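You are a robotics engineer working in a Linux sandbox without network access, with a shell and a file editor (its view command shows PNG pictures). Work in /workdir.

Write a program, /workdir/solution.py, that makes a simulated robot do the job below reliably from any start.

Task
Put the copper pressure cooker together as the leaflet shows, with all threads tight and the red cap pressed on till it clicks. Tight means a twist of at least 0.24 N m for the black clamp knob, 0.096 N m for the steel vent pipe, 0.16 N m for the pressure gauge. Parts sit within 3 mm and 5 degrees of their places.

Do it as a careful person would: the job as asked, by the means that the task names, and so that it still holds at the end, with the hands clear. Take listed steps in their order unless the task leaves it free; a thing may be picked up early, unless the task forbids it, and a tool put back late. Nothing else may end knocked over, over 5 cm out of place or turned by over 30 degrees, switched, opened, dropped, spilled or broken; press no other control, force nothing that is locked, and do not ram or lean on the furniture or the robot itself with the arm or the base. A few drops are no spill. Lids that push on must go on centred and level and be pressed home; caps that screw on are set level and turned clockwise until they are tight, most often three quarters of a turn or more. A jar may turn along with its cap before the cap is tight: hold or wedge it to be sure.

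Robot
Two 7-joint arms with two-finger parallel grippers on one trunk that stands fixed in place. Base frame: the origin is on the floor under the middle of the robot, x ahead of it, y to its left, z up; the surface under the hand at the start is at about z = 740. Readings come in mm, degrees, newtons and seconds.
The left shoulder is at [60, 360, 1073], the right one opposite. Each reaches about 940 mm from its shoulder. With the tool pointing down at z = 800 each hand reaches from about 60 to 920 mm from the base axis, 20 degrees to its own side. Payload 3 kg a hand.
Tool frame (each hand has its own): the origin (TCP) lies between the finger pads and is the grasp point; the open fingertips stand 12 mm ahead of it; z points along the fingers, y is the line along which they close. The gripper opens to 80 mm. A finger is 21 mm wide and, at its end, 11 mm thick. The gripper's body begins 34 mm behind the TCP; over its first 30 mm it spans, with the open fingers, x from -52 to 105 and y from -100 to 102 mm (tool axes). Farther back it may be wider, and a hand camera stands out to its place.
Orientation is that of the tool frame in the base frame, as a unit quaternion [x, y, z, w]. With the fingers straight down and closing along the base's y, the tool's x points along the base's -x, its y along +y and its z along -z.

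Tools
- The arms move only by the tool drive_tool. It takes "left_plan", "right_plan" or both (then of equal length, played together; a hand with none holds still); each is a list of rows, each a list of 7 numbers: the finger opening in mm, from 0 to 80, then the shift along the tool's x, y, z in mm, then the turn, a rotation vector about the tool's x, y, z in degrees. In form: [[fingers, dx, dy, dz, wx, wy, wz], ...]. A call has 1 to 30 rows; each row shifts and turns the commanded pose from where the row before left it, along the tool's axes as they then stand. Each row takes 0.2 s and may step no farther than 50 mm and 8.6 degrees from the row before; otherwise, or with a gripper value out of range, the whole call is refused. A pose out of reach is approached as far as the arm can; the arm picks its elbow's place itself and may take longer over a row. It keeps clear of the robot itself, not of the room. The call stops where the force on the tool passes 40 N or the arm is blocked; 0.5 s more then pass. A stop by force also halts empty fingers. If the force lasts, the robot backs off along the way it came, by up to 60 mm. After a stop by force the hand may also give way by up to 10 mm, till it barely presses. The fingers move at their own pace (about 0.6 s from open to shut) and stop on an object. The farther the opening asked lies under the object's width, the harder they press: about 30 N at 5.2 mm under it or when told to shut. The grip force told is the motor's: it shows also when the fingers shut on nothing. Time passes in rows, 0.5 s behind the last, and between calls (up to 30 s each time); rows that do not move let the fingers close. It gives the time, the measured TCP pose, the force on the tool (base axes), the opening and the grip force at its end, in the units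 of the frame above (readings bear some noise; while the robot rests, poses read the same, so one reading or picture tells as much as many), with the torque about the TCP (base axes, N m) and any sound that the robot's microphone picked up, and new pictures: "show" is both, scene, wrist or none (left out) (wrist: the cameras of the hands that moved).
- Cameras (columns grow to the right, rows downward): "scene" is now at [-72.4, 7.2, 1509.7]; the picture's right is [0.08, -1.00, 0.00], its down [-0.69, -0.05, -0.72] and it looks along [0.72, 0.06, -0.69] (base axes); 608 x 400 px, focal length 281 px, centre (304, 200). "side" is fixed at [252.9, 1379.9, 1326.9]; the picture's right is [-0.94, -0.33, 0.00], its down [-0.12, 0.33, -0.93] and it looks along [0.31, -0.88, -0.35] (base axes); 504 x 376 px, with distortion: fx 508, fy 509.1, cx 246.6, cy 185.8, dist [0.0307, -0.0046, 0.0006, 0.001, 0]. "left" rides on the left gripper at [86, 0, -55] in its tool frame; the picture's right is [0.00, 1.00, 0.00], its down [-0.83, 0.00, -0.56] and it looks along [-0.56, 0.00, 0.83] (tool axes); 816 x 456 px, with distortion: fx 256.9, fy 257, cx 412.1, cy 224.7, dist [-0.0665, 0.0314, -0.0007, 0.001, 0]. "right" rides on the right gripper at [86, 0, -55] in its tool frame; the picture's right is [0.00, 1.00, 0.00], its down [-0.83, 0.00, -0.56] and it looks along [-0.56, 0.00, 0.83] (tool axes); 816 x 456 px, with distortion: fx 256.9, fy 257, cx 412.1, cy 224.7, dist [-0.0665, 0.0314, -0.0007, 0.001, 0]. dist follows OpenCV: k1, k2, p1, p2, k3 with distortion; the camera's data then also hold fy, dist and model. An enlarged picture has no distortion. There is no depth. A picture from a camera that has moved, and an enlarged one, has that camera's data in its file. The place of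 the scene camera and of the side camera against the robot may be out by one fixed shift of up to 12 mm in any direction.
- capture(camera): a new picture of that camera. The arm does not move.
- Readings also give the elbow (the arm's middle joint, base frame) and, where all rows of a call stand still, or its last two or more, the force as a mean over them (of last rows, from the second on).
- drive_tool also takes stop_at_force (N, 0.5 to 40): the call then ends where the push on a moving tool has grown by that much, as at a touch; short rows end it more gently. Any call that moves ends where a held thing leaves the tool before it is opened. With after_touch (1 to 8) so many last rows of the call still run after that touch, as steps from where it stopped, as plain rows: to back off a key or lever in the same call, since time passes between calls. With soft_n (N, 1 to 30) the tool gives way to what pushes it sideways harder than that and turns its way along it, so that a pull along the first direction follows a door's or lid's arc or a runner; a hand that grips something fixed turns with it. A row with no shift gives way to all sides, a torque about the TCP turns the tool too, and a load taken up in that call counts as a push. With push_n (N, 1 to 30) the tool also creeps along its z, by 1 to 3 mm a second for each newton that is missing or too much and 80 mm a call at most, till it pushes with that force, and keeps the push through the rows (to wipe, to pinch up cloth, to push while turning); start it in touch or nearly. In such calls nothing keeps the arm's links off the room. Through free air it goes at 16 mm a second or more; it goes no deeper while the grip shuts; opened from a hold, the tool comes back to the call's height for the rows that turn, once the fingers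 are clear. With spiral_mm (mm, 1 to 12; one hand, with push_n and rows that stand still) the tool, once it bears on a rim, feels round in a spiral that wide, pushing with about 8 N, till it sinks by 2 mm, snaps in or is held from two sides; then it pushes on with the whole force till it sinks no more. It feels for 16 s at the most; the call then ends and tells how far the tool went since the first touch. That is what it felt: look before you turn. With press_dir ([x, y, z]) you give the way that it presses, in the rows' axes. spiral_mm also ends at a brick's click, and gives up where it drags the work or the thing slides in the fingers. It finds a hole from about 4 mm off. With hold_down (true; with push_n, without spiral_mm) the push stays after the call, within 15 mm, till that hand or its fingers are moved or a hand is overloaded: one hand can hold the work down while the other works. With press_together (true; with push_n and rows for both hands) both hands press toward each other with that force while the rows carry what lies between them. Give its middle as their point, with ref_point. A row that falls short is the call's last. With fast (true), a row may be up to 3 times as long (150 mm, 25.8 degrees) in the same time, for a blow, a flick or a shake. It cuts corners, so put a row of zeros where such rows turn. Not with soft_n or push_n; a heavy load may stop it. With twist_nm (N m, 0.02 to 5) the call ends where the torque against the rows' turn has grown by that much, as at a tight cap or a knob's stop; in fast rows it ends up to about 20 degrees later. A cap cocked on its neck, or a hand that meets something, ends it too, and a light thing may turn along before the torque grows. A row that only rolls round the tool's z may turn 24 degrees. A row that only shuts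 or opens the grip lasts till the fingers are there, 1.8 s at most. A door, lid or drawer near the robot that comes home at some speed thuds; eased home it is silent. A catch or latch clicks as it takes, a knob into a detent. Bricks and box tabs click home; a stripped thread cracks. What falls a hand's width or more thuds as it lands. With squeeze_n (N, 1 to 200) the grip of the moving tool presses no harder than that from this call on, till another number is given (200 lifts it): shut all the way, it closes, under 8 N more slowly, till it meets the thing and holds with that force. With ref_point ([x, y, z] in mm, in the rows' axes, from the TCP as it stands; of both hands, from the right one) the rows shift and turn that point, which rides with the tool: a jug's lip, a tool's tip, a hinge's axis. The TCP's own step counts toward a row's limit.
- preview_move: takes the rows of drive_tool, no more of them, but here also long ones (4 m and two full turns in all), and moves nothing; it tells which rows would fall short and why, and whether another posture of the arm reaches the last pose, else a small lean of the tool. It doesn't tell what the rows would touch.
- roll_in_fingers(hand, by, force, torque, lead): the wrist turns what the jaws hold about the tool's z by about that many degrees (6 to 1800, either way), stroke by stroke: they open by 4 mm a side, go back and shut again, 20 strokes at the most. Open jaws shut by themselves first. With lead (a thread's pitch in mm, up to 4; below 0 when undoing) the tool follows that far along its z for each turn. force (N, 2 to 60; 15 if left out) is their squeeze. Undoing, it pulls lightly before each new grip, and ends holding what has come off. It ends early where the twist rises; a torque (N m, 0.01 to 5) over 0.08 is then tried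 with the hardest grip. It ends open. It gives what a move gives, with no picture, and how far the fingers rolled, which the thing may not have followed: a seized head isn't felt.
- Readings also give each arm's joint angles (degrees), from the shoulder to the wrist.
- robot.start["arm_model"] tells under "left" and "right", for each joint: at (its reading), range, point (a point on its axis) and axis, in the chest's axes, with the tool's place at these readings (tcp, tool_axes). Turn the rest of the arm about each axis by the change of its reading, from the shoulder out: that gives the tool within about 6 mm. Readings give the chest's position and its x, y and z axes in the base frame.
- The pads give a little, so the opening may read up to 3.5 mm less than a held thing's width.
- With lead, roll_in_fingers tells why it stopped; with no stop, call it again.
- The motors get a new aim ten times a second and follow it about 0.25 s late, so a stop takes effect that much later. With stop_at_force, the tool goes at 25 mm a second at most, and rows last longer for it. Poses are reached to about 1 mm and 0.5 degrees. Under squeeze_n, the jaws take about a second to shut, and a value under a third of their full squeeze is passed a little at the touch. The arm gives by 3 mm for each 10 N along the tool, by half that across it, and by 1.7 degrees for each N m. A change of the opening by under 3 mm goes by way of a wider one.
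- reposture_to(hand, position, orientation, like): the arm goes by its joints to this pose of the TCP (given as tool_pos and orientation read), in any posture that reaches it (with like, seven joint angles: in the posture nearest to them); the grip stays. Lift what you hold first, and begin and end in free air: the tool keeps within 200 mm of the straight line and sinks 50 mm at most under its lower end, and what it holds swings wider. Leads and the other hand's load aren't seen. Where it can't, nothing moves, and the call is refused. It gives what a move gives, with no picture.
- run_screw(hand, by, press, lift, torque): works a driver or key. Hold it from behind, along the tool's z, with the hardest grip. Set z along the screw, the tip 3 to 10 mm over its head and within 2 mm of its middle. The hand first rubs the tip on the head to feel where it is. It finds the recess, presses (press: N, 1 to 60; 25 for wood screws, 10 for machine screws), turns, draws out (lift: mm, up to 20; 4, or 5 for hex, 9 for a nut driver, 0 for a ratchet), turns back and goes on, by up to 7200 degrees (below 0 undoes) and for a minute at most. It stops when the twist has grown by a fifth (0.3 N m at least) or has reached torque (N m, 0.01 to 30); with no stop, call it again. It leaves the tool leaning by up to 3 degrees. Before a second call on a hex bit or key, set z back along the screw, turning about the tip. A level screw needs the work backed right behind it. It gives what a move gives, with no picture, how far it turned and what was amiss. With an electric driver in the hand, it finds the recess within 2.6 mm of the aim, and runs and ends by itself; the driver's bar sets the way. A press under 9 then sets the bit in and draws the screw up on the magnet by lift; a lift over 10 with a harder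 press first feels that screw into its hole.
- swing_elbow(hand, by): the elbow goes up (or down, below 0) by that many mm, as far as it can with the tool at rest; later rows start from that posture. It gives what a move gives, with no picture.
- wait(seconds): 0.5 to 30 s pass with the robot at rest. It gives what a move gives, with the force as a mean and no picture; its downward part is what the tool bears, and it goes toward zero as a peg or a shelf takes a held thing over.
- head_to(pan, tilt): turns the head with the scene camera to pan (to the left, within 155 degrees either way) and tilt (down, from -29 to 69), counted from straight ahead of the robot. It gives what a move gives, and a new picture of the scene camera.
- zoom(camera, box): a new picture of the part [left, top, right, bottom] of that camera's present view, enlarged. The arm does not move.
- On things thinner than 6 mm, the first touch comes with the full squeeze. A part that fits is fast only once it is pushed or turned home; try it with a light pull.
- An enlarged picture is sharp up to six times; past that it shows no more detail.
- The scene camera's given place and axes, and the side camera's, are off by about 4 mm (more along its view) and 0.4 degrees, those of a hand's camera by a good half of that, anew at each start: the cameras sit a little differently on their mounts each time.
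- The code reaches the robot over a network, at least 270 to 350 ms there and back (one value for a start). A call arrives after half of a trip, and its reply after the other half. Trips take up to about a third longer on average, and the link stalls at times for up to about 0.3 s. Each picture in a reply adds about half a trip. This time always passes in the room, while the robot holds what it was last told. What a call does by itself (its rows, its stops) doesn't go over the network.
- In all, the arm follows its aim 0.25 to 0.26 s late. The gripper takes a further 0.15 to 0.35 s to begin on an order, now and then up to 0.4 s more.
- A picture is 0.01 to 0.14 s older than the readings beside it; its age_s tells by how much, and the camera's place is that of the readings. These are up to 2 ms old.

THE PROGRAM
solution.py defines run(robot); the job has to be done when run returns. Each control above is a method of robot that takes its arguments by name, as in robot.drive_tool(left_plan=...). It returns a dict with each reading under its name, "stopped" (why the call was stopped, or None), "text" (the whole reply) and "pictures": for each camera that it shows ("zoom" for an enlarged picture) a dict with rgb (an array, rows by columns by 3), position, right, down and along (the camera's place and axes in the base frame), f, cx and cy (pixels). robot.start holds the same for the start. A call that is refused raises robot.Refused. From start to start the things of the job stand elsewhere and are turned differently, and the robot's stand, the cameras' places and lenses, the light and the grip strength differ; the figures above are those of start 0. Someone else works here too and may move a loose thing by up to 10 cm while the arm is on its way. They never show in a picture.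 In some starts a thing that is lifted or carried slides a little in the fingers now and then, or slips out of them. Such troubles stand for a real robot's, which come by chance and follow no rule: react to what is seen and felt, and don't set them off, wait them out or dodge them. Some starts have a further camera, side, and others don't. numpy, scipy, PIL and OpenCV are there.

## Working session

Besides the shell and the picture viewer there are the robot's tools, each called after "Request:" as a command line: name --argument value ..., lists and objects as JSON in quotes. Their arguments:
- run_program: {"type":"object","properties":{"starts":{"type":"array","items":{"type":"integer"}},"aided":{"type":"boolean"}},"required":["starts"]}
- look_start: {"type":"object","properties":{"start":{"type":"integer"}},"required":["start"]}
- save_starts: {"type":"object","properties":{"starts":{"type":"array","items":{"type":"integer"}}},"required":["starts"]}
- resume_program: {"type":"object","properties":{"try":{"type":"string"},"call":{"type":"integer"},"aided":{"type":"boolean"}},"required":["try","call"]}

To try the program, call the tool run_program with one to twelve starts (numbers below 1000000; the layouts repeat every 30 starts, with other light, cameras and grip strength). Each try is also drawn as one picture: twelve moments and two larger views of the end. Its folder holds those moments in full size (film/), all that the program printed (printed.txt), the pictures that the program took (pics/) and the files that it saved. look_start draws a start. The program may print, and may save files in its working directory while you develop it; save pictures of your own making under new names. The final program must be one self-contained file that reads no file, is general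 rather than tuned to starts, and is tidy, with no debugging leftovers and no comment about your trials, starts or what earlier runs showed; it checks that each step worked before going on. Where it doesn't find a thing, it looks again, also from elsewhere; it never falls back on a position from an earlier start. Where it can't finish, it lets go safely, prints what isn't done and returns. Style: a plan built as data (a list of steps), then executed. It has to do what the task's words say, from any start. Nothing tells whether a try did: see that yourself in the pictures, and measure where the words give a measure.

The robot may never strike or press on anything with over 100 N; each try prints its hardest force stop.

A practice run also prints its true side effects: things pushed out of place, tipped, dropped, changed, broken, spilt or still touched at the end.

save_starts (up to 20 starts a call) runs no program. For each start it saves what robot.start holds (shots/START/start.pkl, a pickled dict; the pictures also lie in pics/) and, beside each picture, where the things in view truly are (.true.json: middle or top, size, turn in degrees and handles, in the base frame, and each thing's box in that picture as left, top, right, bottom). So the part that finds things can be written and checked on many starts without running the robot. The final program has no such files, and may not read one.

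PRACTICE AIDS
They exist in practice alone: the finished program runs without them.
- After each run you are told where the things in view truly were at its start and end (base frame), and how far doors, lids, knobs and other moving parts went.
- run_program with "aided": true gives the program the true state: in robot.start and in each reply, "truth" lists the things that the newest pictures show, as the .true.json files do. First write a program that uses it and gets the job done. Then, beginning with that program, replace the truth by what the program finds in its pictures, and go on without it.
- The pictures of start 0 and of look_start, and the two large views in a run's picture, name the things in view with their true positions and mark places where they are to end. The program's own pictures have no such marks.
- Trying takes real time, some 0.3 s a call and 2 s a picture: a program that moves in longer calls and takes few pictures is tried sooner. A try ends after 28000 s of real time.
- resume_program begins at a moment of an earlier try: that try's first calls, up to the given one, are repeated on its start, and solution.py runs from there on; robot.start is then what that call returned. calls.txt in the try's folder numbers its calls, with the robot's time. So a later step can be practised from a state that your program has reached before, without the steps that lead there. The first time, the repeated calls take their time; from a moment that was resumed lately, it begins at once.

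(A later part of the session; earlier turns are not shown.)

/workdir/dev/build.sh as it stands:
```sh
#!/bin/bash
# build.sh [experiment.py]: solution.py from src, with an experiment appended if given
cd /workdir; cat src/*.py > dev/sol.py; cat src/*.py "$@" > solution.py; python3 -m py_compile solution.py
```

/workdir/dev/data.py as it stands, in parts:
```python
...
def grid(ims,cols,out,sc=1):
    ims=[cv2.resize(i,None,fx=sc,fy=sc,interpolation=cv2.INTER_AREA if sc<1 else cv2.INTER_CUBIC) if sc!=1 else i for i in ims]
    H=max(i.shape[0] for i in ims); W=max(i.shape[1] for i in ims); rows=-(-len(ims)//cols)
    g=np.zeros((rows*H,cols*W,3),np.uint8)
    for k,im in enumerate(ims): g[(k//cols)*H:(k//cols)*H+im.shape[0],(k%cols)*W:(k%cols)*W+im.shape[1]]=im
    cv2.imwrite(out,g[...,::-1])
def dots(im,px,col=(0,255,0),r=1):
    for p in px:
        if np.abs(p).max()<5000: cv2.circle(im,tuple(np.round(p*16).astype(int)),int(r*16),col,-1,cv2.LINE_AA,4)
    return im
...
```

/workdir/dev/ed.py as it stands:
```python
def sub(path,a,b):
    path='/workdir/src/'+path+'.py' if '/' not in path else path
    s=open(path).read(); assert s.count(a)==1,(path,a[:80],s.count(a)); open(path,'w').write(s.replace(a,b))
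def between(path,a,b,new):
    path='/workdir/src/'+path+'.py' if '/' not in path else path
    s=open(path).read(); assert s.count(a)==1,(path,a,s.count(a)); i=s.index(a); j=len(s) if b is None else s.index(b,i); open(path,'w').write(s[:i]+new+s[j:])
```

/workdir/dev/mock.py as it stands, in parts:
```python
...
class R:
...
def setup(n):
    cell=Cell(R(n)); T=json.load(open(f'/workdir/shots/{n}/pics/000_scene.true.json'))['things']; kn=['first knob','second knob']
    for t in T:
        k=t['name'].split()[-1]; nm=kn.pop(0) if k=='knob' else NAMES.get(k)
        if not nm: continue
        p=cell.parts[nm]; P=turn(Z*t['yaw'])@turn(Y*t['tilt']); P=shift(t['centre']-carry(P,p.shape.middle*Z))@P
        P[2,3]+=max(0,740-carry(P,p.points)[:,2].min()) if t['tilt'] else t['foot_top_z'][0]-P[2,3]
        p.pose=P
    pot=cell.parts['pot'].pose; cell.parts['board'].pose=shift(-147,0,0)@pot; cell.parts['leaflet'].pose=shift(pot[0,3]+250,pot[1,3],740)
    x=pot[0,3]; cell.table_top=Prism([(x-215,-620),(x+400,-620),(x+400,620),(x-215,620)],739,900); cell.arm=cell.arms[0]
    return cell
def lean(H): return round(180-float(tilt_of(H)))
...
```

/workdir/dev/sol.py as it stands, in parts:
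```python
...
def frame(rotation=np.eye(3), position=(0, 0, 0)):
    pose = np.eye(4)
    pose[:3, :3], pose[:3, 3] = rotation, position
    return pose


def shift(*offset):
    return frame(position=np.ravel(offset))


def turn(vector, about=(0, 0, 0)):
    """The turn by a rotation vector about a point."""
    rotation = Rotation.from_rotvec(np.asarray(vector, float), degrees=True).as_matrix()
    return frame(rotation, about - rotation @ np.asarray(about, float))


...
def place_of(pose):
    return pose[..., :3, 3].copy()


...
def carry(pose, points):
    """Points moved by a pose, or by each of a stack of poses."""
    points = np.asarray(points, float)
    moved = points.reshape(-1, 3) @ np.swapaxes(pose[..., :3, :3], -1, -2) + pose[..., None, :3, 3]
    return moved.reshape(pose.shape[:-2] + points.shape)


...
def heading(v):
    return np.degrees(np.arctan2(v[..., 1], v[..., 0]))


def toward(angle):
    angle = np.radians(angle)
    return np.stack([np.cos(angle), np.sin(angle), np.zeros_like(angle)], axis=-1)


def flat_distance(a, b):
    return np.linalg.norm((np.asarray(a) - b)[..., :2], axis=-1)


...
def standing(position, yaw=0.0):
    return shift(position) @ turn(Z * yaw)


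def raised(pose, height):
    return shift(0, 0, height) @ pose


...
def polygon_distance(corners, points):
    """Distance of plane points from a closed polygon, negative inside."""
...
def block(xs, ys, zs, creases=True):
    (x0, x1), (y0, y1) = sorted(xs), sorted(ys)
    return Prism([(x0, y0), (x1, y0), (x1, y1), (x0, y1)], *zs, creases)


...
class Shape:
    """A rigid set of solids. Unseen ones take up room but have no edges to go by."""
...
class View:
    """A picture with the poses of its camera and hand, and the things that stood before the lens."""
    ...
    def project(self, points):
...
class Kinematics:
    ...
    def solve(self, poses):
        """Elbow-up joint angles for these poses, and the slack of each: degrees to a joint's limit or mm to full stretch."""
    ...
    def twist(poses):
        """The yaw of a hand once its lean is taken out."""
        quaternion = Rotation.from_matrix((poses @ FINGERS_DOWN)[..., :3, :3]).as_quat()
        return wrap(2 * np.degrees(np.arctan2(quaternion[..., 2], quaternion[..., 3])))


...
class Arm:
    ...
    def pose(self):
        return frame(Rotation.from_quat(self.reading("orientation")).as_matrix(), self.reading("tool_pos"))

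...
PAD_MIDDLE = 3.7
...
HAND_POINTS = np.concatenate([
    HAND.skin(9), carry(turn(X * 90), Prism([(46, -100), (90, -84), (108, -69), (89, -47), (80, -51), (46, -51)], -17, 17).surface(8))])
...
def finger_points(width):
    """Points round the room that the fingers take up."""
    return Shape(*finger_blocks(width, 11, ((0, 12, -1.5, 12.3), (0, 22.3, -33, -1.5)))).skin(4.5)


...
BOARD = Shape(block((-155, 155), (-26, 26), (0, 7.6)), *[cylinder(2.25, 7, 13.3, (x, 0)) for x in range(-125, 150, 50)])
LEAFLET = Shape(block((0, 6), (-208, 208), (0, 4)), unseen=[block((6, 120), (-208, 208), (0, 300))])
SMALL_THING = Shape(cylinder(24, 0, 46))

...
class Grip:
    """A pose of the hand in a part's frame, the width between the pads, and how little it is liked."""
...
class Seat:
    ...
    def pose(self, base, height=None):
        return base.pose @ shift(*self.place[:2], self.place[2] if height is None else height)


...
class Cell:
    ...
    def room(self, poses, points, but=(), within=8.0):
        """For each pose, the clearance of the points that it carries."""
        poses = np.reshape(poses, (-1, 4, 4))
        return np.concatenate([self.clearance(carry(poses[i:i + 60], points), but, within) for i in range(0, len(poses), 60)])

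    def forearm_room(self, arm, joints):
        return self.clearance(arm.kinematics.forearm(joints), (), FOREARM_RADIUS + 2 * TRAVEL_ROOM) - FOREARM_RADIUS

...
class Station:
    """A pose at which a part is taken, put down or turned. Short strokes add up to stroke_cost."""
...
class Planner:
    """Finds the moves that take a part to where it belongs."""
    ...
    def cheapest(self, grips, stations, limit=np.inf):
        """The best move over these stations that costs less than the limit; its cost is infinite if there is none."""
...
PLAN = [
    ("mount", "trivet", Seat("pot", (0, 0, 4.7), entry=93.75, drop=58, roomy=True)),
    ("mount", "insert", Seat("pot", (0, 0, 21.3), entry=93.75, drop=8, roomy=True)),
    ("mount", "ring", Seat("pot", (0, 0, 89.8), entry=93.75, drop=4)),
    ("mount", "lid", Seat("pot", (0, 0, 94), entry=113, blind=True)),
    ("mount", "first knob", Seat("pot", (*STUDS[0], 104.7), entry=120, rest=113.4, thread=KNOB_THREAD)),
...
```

```bash
cd /workdir; for f in runs/0[23]*/log.txt; do grep -H -A12 "track.*FAILED" $f | grep "FAILED\|large\| id " | python3 -c "
import sys
L=sys.stdin.read().splitlines()
for i,l in enumerate(L):
    if 'FAILED' in l:
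        nm=l.split('track ')[1].split(' [')[0].split(' None')[0]
        nx=[m for m in L[i+1:] if nm in m and 'FAILED' not in m][:1]
        print(l[5:17],l.split('track')[1][:60],'=>',nx[0].split(']',1)[1][:70] if nx else '')
"; done; ls runs | wc -l
```

```text
025_start0/l  pot [739.7 145.2 740.3] T0.4 y-89.9 d[0. 0. 0.] r[-0.  0. - =>    large pot [739.4 144.9 740.3] T0.5 y-90.2
025_start0/l  pot [739.4 144.9 740.3] T0.5 y-90.2 d[0. 0. 0.] r[ 0. -0. - =>    large pot [739.1 145.5 739.8] T0.6 y-90.0
027_start3/l  weight [646.5 317.3 740.8] T0.2 y-0.0 d[-0.  0. -0.] r[-0.1 =>    id [582.5 357.5 740. ] weight [580.  354.8 740.4] T0.0 y-0.0 mid [5
027_start4/l  pot [777.5  40.4 740.9] T0.1 y-91.5 d[ 0.9  0.5 -0.1] r[ 0. =>    large pot [778.2  38.9 741.1] T0.6 y-90.0
028_start14/  insert [775.   40.3 758.8] T2.0 y15.3 d[ 0.1  0.  -2.4] r[1 =>    large insert [775.8  39.7 748.3] T0.3 y15.3
028_start8/l  insert [738.8 146.7 755.5] T1.3 y29.3 d[-2.6  1.5 -5.7] r[  =>    large insert [740.5 146.6 748. ] T1.2 y29.3
030_start30/  trivet [851.9 349.2 739.5] T0.2 y42.6 d[ 0.1 -0.  -0.1] r[- =>    large trivet [788.7 336.1 739.7] T0.1 y-41.8
030_start32/  second knob [734.9 319.5 740.9] T0.1 y33.8 d[-0.1  0.   0.2 =>    id [777.5 270.  740. ] second knob [772.  271.2 740.5] T0.0 y34.4 m
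032_start19/  second knob [570.6 209.2 741.1] T0.1 y18.0 d[-0.1  0.1  0.2 =>    id [650.  217.5 740. ] second knob [649.8 218.4 740.5] T0.0 y19.0 m
032_start30/  first knob [583.3 366.  741.8] T0.7 y55.3 d[-0.2  0.2  0.7] =>    id [737.5 507.5 740. ] first knob [732.2 498.4 739.9] T0.0 y53.8 mi
032_start32/  trivet [794.  185.6 740. ] T3.2 y-6.7 d[-1.  -0.1 -0.3] r[1 =>    large trivet [796.  186.9 740.2] T0.2 y-6.9
032_start32/  trivet [792.7 183.  743.8] T2.5 y-5.3 d[-3.6 -3.8  3.6] r[- =>    large trivet [795.5 186.8 740.4] T0.2 y-6.8
032_start32/  trivet [794.4 186.9 740. ] T1.0 y-6.1 d[-1.1  0.2 -0.3] r[- =>    large trivet [795.  187.4 740.5] T0.3 y-6.2
032_start32/  trivet [794.5 187.5 740.3] T0.7 y-6.1 d[-0.5  0.2 -0.3] r[- =>    large trivet [795.2 187.  740.8] T0.3 y-6.6
032_start32/  trivet [793.5 186.9 740.4] T1.9 y-6.2 d[-1.5 -0.1 -0.4] r[- => 
033_start21/  ring [709.2 260.9 746.2] T3.9 y-0.3 d[-0.6  0.8 -1.3] r[-1. =>    large ring [769.8 279.9 740.4] T0.2 y0.0
033_start22/  trivet [862.3 375.1 744.7] T8.2 y37.8 d[ 0.5  0.5 -0.2] r[- =>    large trivet [937.9 413.9 740. ] T0.2 y40.8
87
```

```bash
cd /workdir/dev; cat > t2.py <<'E'
from mock import *
rng=np.random.default_rng(int(sys.argv[1])); res={}
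for n in range(int(sys.argv[1]),30,2):
    c=setup(n); pl=Planner(c)
    for action,name,*s in PLAN[:4]:
        p=c.parts[name]; P0=p.pose
        for k in range(6):
            P=shift(toward(rng.uniform(0,360))*rng.uniform(55,100))@P0@turn(Z*rng.uniform(-6,6))
            if c.room(raised(P,3),p.points,[p])[0]<2.9 or polygon_distance(c.table_top.corners,carry(P,p.points)[:,:2]).max()>0: continue
            p.pose=P
            m=pl.cheapest(p.grips,[Station(c,p,P)])
            res.setdefault(name,[]).append(m.arm is not None)
            if m.arm is None:
                g2=[Grip(g.pose@turn(Y*l,Z*PAD_MIDDLE),g.width,g.cost) for g in p.grips for l in (-4,4)]
                m2=pl.cheapest(g2,[Station(c,p,P)])
                print(n,name,place_of(P),'yaw %.0f'%heading(P[:3,0]),'dist %.0f'%min(flat_distance(place_of(P),a.kinematics.shoulder) for a in c.arms),'finer',m2.arm is not None,flush=True)
        p.pose=s[0].pose(c.parts['pot']); p.base=c.parts['pot']
print({k:(len(v),len(v)-sum(v)) for k,v in res.items()})
E
(python3 t2.py 0 > /tmp/a.txt &  python3 t2.py 1 > /tmp/b.txt; wait); cat /tmp/a.txt /tmp/b.txt
```

```text
2 trivet [967. 154. 740.] yaw -50 dist 930 finer False
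2 trivet [950. 153. 740.] yaw -50 dist 913 finer False
4 trivet [904. 179. 740.] yaw -41 dist 863 finer False
4 trivet [942. 249. 740.] yaw -50 dist 889 finer True
4 insert [897. -67. 740.] yaw -86 dist 887 finer False
6 trivet [904. 223. 740.] yaw -49 dist 855 finer False
6 insert [927. -19. 740.] yaw -65 dist 932 finer False
12 insert [912.  55. 740.] yaw -87 dist 904 finer False
16 trivet [954. 150. 740.] yaw -48 dist 918 finer False
16 trivet [911. 105. 740.] yaw -51 dist 888 finer False
16 insert [ 951. -134.  740.] yaw -91 dist 920 finer False
18 insert [887.  43. 740.] yaw -81 dist 886 finer False
20 insert [891.  -8. 740.] yaw -89 dist 902 finer False
22 insert [884.  43. 740.] yaw -103 dist 883 finer False
22 insert [899.  10. 740.] yaw -109 dist 909 finer False
28 trivet [843. 129. 740.] yaw -40 dist 816 finer False
{'trivet': (56, 8), 'insert': (44, 8), 'lid': (72, 0), 'ring': (22, 0)}
5 trivet [890.  76. 740.] yaw 141 dist 878 finer False
7 trivet [956. 253. 740.] yaw -49 dist 902 finer True
7 trivet [898. 123. 740.] yaw -49 dist 871 finer False
7 trivet [972. 207. 740.] yaw -49 dist 925 finer False
7 insert [ 975. -309.  740.] yaw -90 dist 916 finer False
17 insert [909.   6. 740.] yaw -123 dist 920 finer False
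19 trivet [880. 148. 740.] yaw -41 dist 847 finer True
21 trivet [868.  88. 740.] yaw -36 dist 852 finer False
23 trivet [940. 338. 740.] yaw -53 dist 880 finer True
27 trivet [878. 107. 740.] yaw -51 dist 856 finer False
29 insert [889.  71. 740.] yaw -95 dist 878 finer False
{'trivet': (54, 8), 'insert': (40, 3), 'lid': (75, 0), 'ring': (16, 0)}
```

```bash
cd /workdir/dev; cat > t1.py <<'E'
from mock import *
for n,xy,yaw in ((28,(843,129),-40),(6,(904,223),-49),(21,(868,88),-36),(4,(904,179),-41)):
  c=setup(n); p=c.parts['trivet']; p.pose=standing((*xy,740),yaw); pl=Planner(c); out=[]
  arm=c.arms[0]
  print(n,xy,{k:place_of(q.pose)[:2] for k,q in c.parts.items() if flat_distance(place_of(q.pose),p.middle)<230})
  for g in p.grips:
    H=p.pose@p.turns@g.pose
    j,s=arm.kinematics.solve(H); s2=arm.kinematics.solve(raised(H,70))[1]
    fr=c.forearm_room(arm,j); room=c.room(H,np.r_[HAND_POINTS,finger_points(g.opening)])
    for k in range(4):
        if s[k]>0 and lean(H[k])<45: print(place_of(g.pose)[0],lean(H[k]),'yaw %.0f'%arm.kinematics.twist(H[k]),'slack %.0f %.0f forearm %.0f room %.1f'%(s[k],s2[k],fr[k],room[k]),end=' | ')
  print()
E
python3 t1.py
```

```text
28 (843, 129) {'pot': array([740.,   4.]), 'trivet': array([843., 129.]), 'leaflet': array([990.,   4.]), 'second knob': array([693., 232.]), 'weight': array([643., 173.])}
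14.980141783477103 16 yaw -40 slack 14 23 forearm 38 room -3.3 | 17.019858216522895 16 yaw -130 slack 7 15 forearm 40 room -5.2 | 14.436312431559411 25 yaw -40 slack 30 39 forearm 31 room -5.1 | 14.436312431559411 25 yaw 50 slack 3 13 forearm 26 room -4.8 | 17.56368756844059 25 yaw -130 slack 13 22 forearm 28 room -5.1 | 13.87776718550113 35 yaw -40 slack 31 40 forearm 28 room -5.2 | 13.87776718550113 35 yaw 50 slack 8 11 forearm 2 room -4.7 | 18.12223281449887 35 yaw -130 slack 16 27 forearm 7 room -3.8 | -16.514940473552244 8 yaw -40 slack 22 30 forearm 40 room -4.1 | -17.0198582165229 16 yaw -40 slack 34 43 forearm 40 room -5.0 | -17.0198582165229 16 yaw 50 slack 7 15 forearm 40 room -2.5 | -17.56368756844059 25 yaw -40 slack 36 45 forearm 40 room -5.1 | -17.56368756844059 25 yaw 50 slack 13 17 forearm 28 room -5.1 | -14.436312431559413 25 yaw -130 slack 3 13 forearm 26 room -2.0 | -18.122232814498872 35 yaw -40 slack 36 45 forearm 40 room -4.0 | -18.122232814498872 35 yaw 50 slack 6 8 forearm 7 room -2.5 | -13.87776718550113 35 yaw -130 slack 8 18 forearm 2 room -4.3 | -45.0 0 yaw -40 slack 24 31 forearm 40 room -4.6 | -45.0 0 yaw 50 slack 1 7 forearm 40 room -4.6 | -45.514940473552244 8 yaw -40 slack 37 45 forearm 40 room -4.1 | -45.514940473552244 8 yaw 50 slack 9 16 forearm 40 room -4.1 | -46.0198582165229 16 yaw -40 slack 40 48 forearm 40 room -5.0 | -46.0198582165229 16 yaw 50 slack 16 23 forearm 40 room -5.0 | -46.563687568440585 25 yaw -40 slack 41 50 forearm 40 room -4.5 | -46.563687568440585 25 yaw 50 slack 13 14 forearm 31 room -2.9 | -47.12223281449887 35 yaw -40 slack 36 42 forearm 40 room -4.3 | -47.12223281449887 35 yaw 50 slack 3 5 forearm 15 room -3.5 | -58.0 0 yaw -40 slack 35 43 forearm 40 room -4.6 | -58.0 0 yaw 50 slack 5 12 forearm 40 room -4.6 |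 -58.514940473552244 8 yaw -40 slack 39 47 forearm 40 room -4.6 | -58.514940473552244 8 yaw 50 slack 13 20 forearm 40 room -2.7 | -57.485059526447756 8 yaw -40 slack 10 16 forearm 40 room -4.7 | -59.0198582165229 16 yaw -40 slack 42 50 forearm 40 room -4.7 | -59.0198582165229 16 yaw 50 slack 19 21 forearm 40 room -4.6 | -59.563687568440585 25 yaw -40 slack 43 50 forearm 40 room -4.5 | -59.563687568440585 25 yaw 50 slack 12 13 forearm 33 room -3.8 | -60.12223281449887 35 yaw -40 slack 34 40 forearm 40 room -5.1 | -60.12223281449887 35 yaw 50 slack 2 4 forearm 19 room -4.0 | 
6 (904, 223) {'pot': array([776., 110.]), 'trivet': array([904., 223.]), 'leaflet': array([1026.,  110.])}
13.87776718550113 35 yaw -49 slack 1 13 forearm 22 room -5.2 | 18.12223281449887 35 yaw -139 slack 8 19 forearm -9 room -5.2 | -17.56368756844059 25 yaw -49 slack 10 21 forearm 39 room -5.1 | -18.122232814498872 35 yaw -49 slack 21 34 forearm 38 room -5.2 | -18.122232814498872 35 yaw 41 slack 8 19 forearm -9 room -5.2 | -46.0198582165229 16 yaw -49 slack 15 24 forearm 40 room -5.0 | -46.0198582165229 16 yaw 41 slack 2 11 forearm 40 room -3.3 | -46.563687568440585 25 yaw -49 slack 29 39 forearm 40 room -4.5 | -46.563687568440585 25 yaw 41 slack 14 24 forearm 20 room -5.1 | -47.12223281449887 35 yaw -49 slack 31 41 forearm 40 room -5.1 | -47.12223281449887 35 yaw 41 slack 18 20 forearm -2 room -1.5 | -58.514940473552244 8 yaw -49 slack 8 16 forearm 40 room -4.7 | -59.0198582165229 16 yaw -49 slack 24 33 forearm 40 room -5.0 | -59.0198582165229 16 yaw 41 slack 9 18 forearm 40 room -5.0 | -59.563687568440585 25 yaw -49 slack 32 41 forearm 40 room -5.1 | -59.563687568440585 25 yaw 41 slack 20 30 forearm 21 room -3.8 | -60.12223281449887 35 yaw -49 slack 33 43 forearm 40 room -5.1 | -60.12223281449887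 35 yaw 41 slack 15 18 forearm 4 room -4.0 | 
21 (868, 88) {'pot': array([740., -66.]), 'trivet': array([868.,  88.]), 'leaflet': array([990., -66.])}
13.87776718550113 35 yaw -36 slack 14 29 forearm 21 room -5.2 | -17.0198582165229 16 yaw -36 slack 9 19 forearm 40 room -3.3 | -17.56368756844059 25 yaw -36 slack 28 38 forearm 40 room -5.1 | -18.122232814498872 35 yaw -36 slack 30 39 forearm 40 room -5.1 | -45.514940473552244 8 yaw -36 slack 15 23 forearm 40 room -4.1 | -46.0198582165229 16 yaw -36 slack 32 41 forearm 40 room -5.0 | -46.563687568440585 25 yaw -36 slack 35 44 forearm 40 room -3.8 | -47.12223281449887 35 yaw -36 slack 35 44 forearm 40 room -4.3 | -58.0 0 yaw -36 slack 3 9 forearm 40 room -4.6 | -58.514940473552244 8 yaw -36 slack 27 35 forearm 40 room -4.6 | -59.0198582165229 16 yaw -36 slack 35 44 forearm 40 room -4.8 | -59.563687568440585 25 yaw -36 slack 37 46 forearm 40 room -4.5 | -60.12223281449887 35 yaw -36 slack 37 42 forearm 40 room -5.1 | 
4 (904, 179) {'pot': array([776.,  40.]), 'trivet': array([904., 179.]), 'leaflet': array([1026.,   40.]), 'second knob': array([818., 362.])}
-17.56368756844059 25 yaw -41 slack 11 23 forearm 40 room -5.1 | -18.122232814498872 35 yaw -41 slack 24 36 forearm 40 room -5.1 | -46.0198582165229 16 yaw -41 slack 18 27 forearm 40 room -5.0 | -46.563687568440585 25 yaw -41 slack 31 40 forearm 40 room -4.5 | -47.12223281449887 35 yaw -41 slack 32 41 forearm 40 room -4.3 | -58.514940473552244 8 yaw -41 slack 9 17 forearm 40 room -4.6 | -59.0198582165229 16 yaw -41 slack 28 38 forearm 40 room -4.8 | -59.563687568440585 25 yaw -41 slack 33 42 forearm 40 room -4.5 | -60.12223281449887 35 yaw -41 slack 34 43 forearm 40 room -5.1 | 
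```

View /workdir/start0/pics/000_side.png

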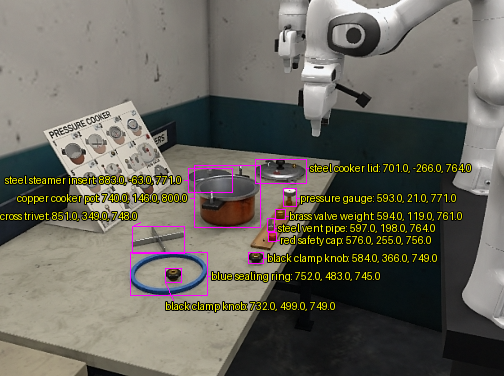

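```bash
cd /workdir; python3 -c "
import json
for n in (0,28,6,21):
    T=json.load(open(f'shots/{n}/pics/000_scene.true.json'))
    print([ (t['name'],t['centre']) for t in T['things']][:14] if n==0 else '', [k for k in T])
"; grep -h "large leaflet\|large pot" runs/033_start2[0-9]/log.txt | cut -c1-90 | head -24; ls shots/28/pics
```

```text
[('copper cooker pot', [740.0, 146.0, 800.0]), ('cross trivet', [851.0, 349.0, 748.0]), ('steel steamer insert', [883.0, -63.0, 771.0]), ('blue sealing ring', [752.0, 483.0, 745.0]), ('steel cooker lid', [701.0, -266.0, 764.0]), ('brass valve weight', [594.0, 119.0, 761.0]), ('black clamp knob', [584.0, 366.0, 749.0]), ('black clamp knob', [732.0, 499.0, 749.0]), ('steel vent pipe', [597.0, 198.0, 764.0]), ('red safety cap', [576.0, 255.0, 756.0]), ('pressure gauge', [593.0, 21.0, 771.0])] ['time_s', 'things']
 ['time_s', 'things']
 ['time_s', 'things']
 ['time_s', 'things']
[46s c29 cpu12]   large pot [739.9  75.1 739.6] T0.3 y-90.1
[46s c29 cpu35]   large leaflet [1013.6   77.4  740.1] T0.0 y0.0
[51s c29 cpu20]   large pot [740.3 -67.  739.5] T0.2 y-90.0
[51s c29 cpu43]   large leaflet [1014.6  -69.6  740.2] T0.0 y-0.0
[500s c200 cpu168]   large pot [740.3 -67.2 739.5] T0.1 y-90.0
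[500s c200 cpu172]   large leaflet [1013.1  -69.1  740.1] T0.0 y0.0
[49s c29 cpu15]   large pot [739.7 145.9 739.6] T0.4 y-90.0
[49s c29 cpu38]   large leaflet [1005.1  152.   740.2] T0.0 y1.7
[264s c86 cpu148]   large pot [739.8 146.1 739.4] T0.4 y-90.0
[264s c86 cpu153]   large leaflet [1004.3  151.6  740.2] T0.0 y1.7
[346s c116 cpu194]   large pot [737.1 148.  739.4] T0.4 y-89.5
[346s c116 cpu197]   large leaflet [1005.   152.2  740.4] T0.0 y1.7
[878s c368 cpu292]   large leaflet [1004.5  151.8  740.3] T0.0 y1.7
[993s c422 cpu313]   large leaflet [1005.   152.3  740.5] T0.0 y1.7
[1128s c485 cpu336]   large leaflet [1004.3  152.   740.5] T0.1 y1.8
[1244s c541 cpu355]   large leaflet [1004.6  151.8  740.7] T0.1 y1.7
[1371s c598 cpu381]   large leaflet [1004.   152.   740.7] T0.1 y1.6
[51s c29 cpu19]   large pot [740.  146.2 739.7] T0.4 y-89.9
[51s c29 cpu41]   large leaflet [1011.   149.5  740.1] T0.0 y0.5
[1201s c543 cpu247]   large leaflet [1010.6  149.8  740.1] T0.0 y0.1
[52s c29 cpu18]   large pot [740.   74.5 739.2] T0.3 y-90.4
[52s c29 cpu41]   large leaflet [1013.2   74.8  740.2] T0.0 y0.0
[50s c29 cpu19]   large pot [740.3   4.7 739. ] T0.2 y-90.1
[50s c29 cpu42]   large leaflet [1014.5    4.1  740.2] T0.0 y-0.0
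000_left.json
000_left.png
000_left.true.json
000_right.json
000_right.png
000_right.true.json
000_scene.json
000_scene.png
000_scene.true.json
000_side.json
000_side.png
000_side.true.json
```

```bash
cd /workdir/dev; cat > t1.py <<'E'
from mock import *
np.set_printoptions(precision=1)
ims=[]
for n in (0,6,28,21,14,3):
    st=R(n).start; T=json.load(open(f'/workdir/shots/{n}/pics/000_scene.true.json'))['things']; pot=np.array(T[0]['centre'])
    if 'side' not in st['pictures']: print(n,'no side'); continue
    pic=st['pictures']['side']
    cam=frame(np.array([pic['right'],pic['down'],pic['along']]).T,pic['position']); v=View(pic,cam)
    im=cv2.resize(pic['rgb'],None,fx=2,fy=2)
    for ang,col in ((0,(255,0,0)),(30,(0,255,0)),(40,(0,0,255))):
        for y in (-208,208):
            pts=np.array([[pot[0]+274+t*np.sin(np.radians(ang)),pot[1]+y,740+t*np.cos(np.radians(ang))] for t in range(0,310,10)])
            dots(im,v.project(pts)*2+.5,col,1.5)
    ims.append(im[100:600,0:600]); print(n,pot)
grid(ims,3,'/workdir/v/leaf.png')
E
python3 t1.py
```

```text
0 [740. 146. 800.]
6 [776. 110. 800.]
28 [740.   4. 800.]
21 [740. -66. 800.]
14 [776.  40. 800.]
3 [740.   4. 800.]
```

View /workdir/v/leaf.png

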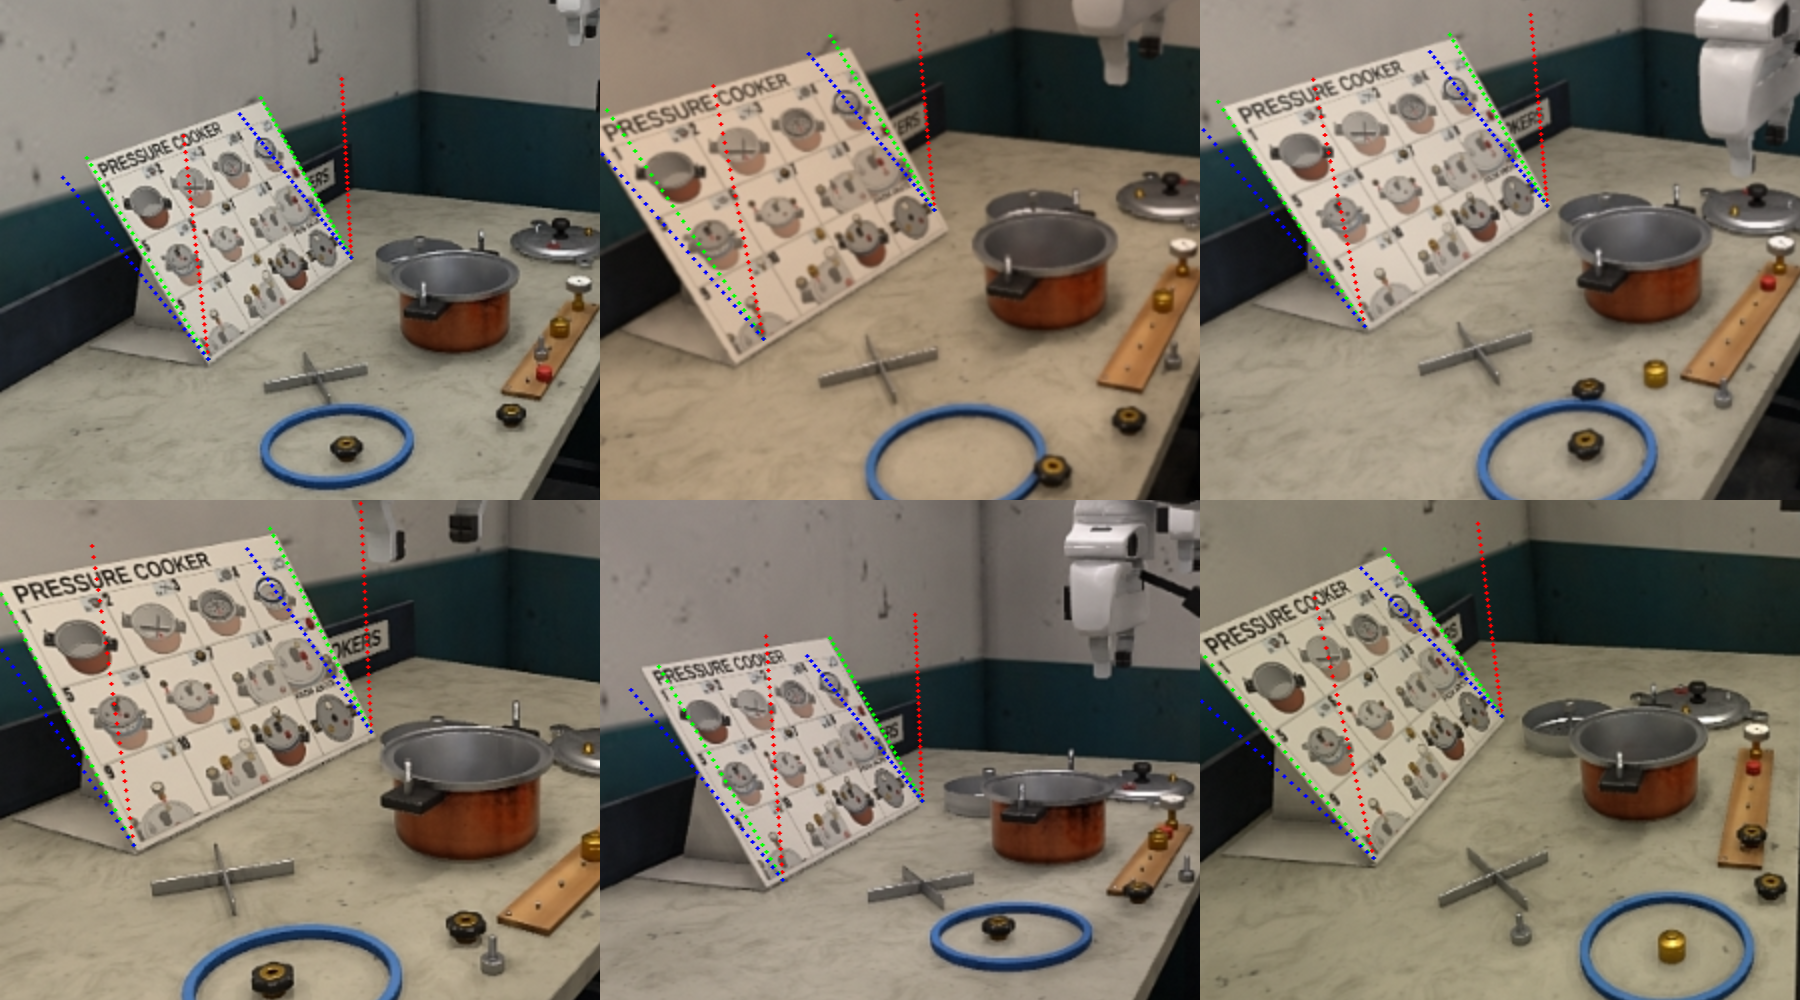

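```bash
cd /workdir; for f in runs/0[23]*/log.txt; do (grep -m1 "large pot" $f; grep -m1 "large leaflet" $f) | sed 's/.*large//' | tr '\n' ' '; echo; done | sed 's/T0\.[0-9]//g' | awk 'NF>3' | sort | awk '{print}' | cut -c1-90 | sed 's/ 7[34][0-9]\.[0-9 ]*\]/]/g' | awk 'NR%2==0' | head -40
```

```text
 pot [739.1   3.9]  y-90.2  leaflet [1011.9   59.6 ]  y-4.0 
 pot [739.2 146.1]  y-89.8  leaflet [1012.3  147.7 ]  y0.0 
 pot [739.3 144.9]  y-90.2  leaflet [1013.6  146.4 ]  y0.2 
 pot [739.3 146. ]  y-89.9  leaflet [1013.9  147.  ]  y0.1 
 pot [739.4 -65.6]  y-90.1  leaflet [1013.2  -67.2 ]  y0.1 
 pot [739.4 145.6]  y-90.0  leaflet [1009.3  147.1 ]  y0.0 
 pot [739.5 146.1]  y-89.9  leaflet [1013.5  147.2 ]  y0.1 
 pot [739.6 146.6]  y-89.9  leaflet [1014.7  152.5 ]  y0.3 
 pot [739.7 145.6]  y-89.9  leaflet [1015.9  200.5 ]  y-0.4 
 pot [739.7 146.1]  y-90.0  leaflet [1014.6  147.7 ]  y0.1 
 pot [739.9   3.3]  y-90.2  leaflet [1011.9    3.9 ]  y1.0 
 pot [739.9  75.1]  y-90.1  leaflet [1013.6   77.4 ]  y0.0 
 pot [739.9 146.7]  y-90.1  leaflet [991.7 162.7]  y4.5 
 pot [740.    4.6]  y-89.9  leaflet [1007.6    3.7 ]  y3.3 
 pot [740.   74.8]  y-90.2  leaflet [1013.5   75.1 ]  y-0.0 
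 pot [740.1   3.9]  y-90.1  leaflet [1013.6    1.7 ]  y0.5 
 pot [740.1 145.4]  y-90.0  leaflet [992.9 155.5]  y4.5 
 pot [740.3   4.7]  y-90.1  leaflet [1014.5    4.1 ]  y-0.0 
 pot [740.8   5. ]  y-90.1  leaflet [1013.7    5.2 ]  y0.1 
 pot [774.4 -30.1]  y-89.9  leaflet [1052.3   16.5 ]  y-0.0 
 pot [774.7  39. ]  y-90.1  leaflet [1025.6   46.9 ]  y6.0 
 pot [774.7 109.7]  y-90.0  leaflet [1034.   156.6 ]  y-7.0 
 pot [774.9 -31.2]  y-90.0  leaflet [1039.   -25.1 ]  y2.7 
 pot [775.2 -30.1]  y-89.9  leaflet [1050.   -30.3 ]  y-0.1 
 pot [775.3  39.3]  y-90.2  leaflet [1055.5   76.3 ]  y-1.2 
 pot [776.7  38.3]  y-90.1  leaflet [1028.1   45.3 ]  y5.9 
```

```bash
cd /workdir/dev; python3 - <<'E'
from ed import *
sub('f_parts','''LEAFLET = Shape(block((0, 6), (-208, 208), (0, 4)), unseen=[block((6, 120), (-208, 208), (0, 300))])''',
'''LEAFLET = Shape(block((0, 6), (-208, 208), (0, 4)),
                unseen=[block((6 + z / 2, 170), (-208, 208), (z, z + 30)) for z in range(0, 270, 30)])''')
E
sed -i 's/pot\[0,3\]+250,pot\[1,3\],740/pot[0,3]+268,pot[1,3],740/' mock.py; cd ..; dev/build.sh; cd dev; (python3 t2.py 0 > /tmp/a.txt &  python3 t2.py 1 > /tmp/b.txt; wait); cat /tmp/a.txt /tmp/b.txt
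```

```text
2 trivet [967. 154. 740.] yaw -50 dist 930 finer False
2 trivet [950. 153. 740.] yaw -50 dist 913 finer False
4 trivet [904. 179. 740.] yaw -41 dist 863 finer False
4 trivet [942. 249. 740.] yaw -50 dist 889 finer True
4 insert [897. -67. 740.] yaw -86 dist 887 finer False
6 trivet [904. 223. 740.] yaw -49 dist 855 finer False
6 insert [955. -64. 740.] yaw -73 dist 942 finer False
6 insert [927. -19. 740.] yaw -65 dist 932 finer False
8 trivet [954. 324. 740.] yaw -51 dist 895 finer False
8 trivet [941. 310. 740.] yaw -61 dist 882 finer False
8 insert [919.  63. 740.] yaw -89 dist 909 finer False
10 insert [919.  60. 740.] yaw -117 dist 910 finer False
10 insert [ 940. -106.  740.] yaw -114 dist 916 finer False
12 insert [912.  55. 740.] yaw -87 dist 904 finer False
16 trivet [954. 150. 740.] yaw -48 dist 918 finer False
16 trivet [911. 105. 740.] yaw -51 dist 888 finer False
16 insert [ 951. -134.  740.] yaw -91 dist 920 finer False
18 insert [887.  43. 740.] yaw -81 dist 886 finer False
20 insert [926. -16. 740.] yaw -95 dist 932 finer False
20 insert [891.  -8. 740.] yaw -89 dist 902 finer False
22 insert [917.  20. 740.] yaw -99 dist 922 finer False
22 insert [ 945. -103.  740.] yaw -106 dist 922 finer False
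22 insert [884.  43. 740.] yaw -103 dist 883 finer False
22 insert [899.  10. 740.] yaw -109 dist 909 finer False
24 trivet [955. 310. 740.] yaw -49 dist 896 finer False
26 insert [ 932. -103.  740.] yaw -85 dist 909 finer False
28 trivet [843. 129. 740.] yaw -40 dist 816 finer False
{'trivet': (64, 11), 'insert': (54, 16), 'lid': (72, 0), 'ring': (22, 0)}
5 trivet [890.  76. 740.] yaw 141 dist 878 finer False
7 trivet [974. 202. 740.] yaw -43 dist 927 finer False
7 trivet [956. 253. 740.] yaw -49 dist 902 finer True
7 trivet [898. 123. 740.] yaw -49 dist 871 finer False
7 trivet [972. 207. 740.] yaw -49 dist 925 finer False
7 insert [ 975. -309.  740.] yaw -90 dist 916 finer False
9 insert [933. -61. 740.] yaw -125 dist 922 finer False
13 insert [933. -83. 740.] yaw -94 dist 916 finer False
13 insert [931. -92. 740.] yaw -91 dist 911 finer False
15 insert [917.  18. 740.] yaw -106 dist 923 finer False
15 insert [926. -42. 740.] yaw -102 dist 923 finer False
17 insert [909.   6. 740.] yaw -123 dist 920 finer False
19 trivet [880. 148. 740.] yaw -41 dist 847 finer True
21 trivet [868.  88. 740.] yaw -36 dist 852 finer False
23 trivet [940. 338. 740.] yaw -53 dist 880 finer True
27 trivet [878. 107. 740.] yaw -51 dist 856 finer False
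29 trivet [948. 354. 740.] yaw -53 dist 888 finer True
29 insert [889.  71. 740.] yaw -95 dist 878 finer False
{'trivet': (61, 10), 'insert': (48, 8), 'lid': (75, 0), 'ring': (16, 0)}
```

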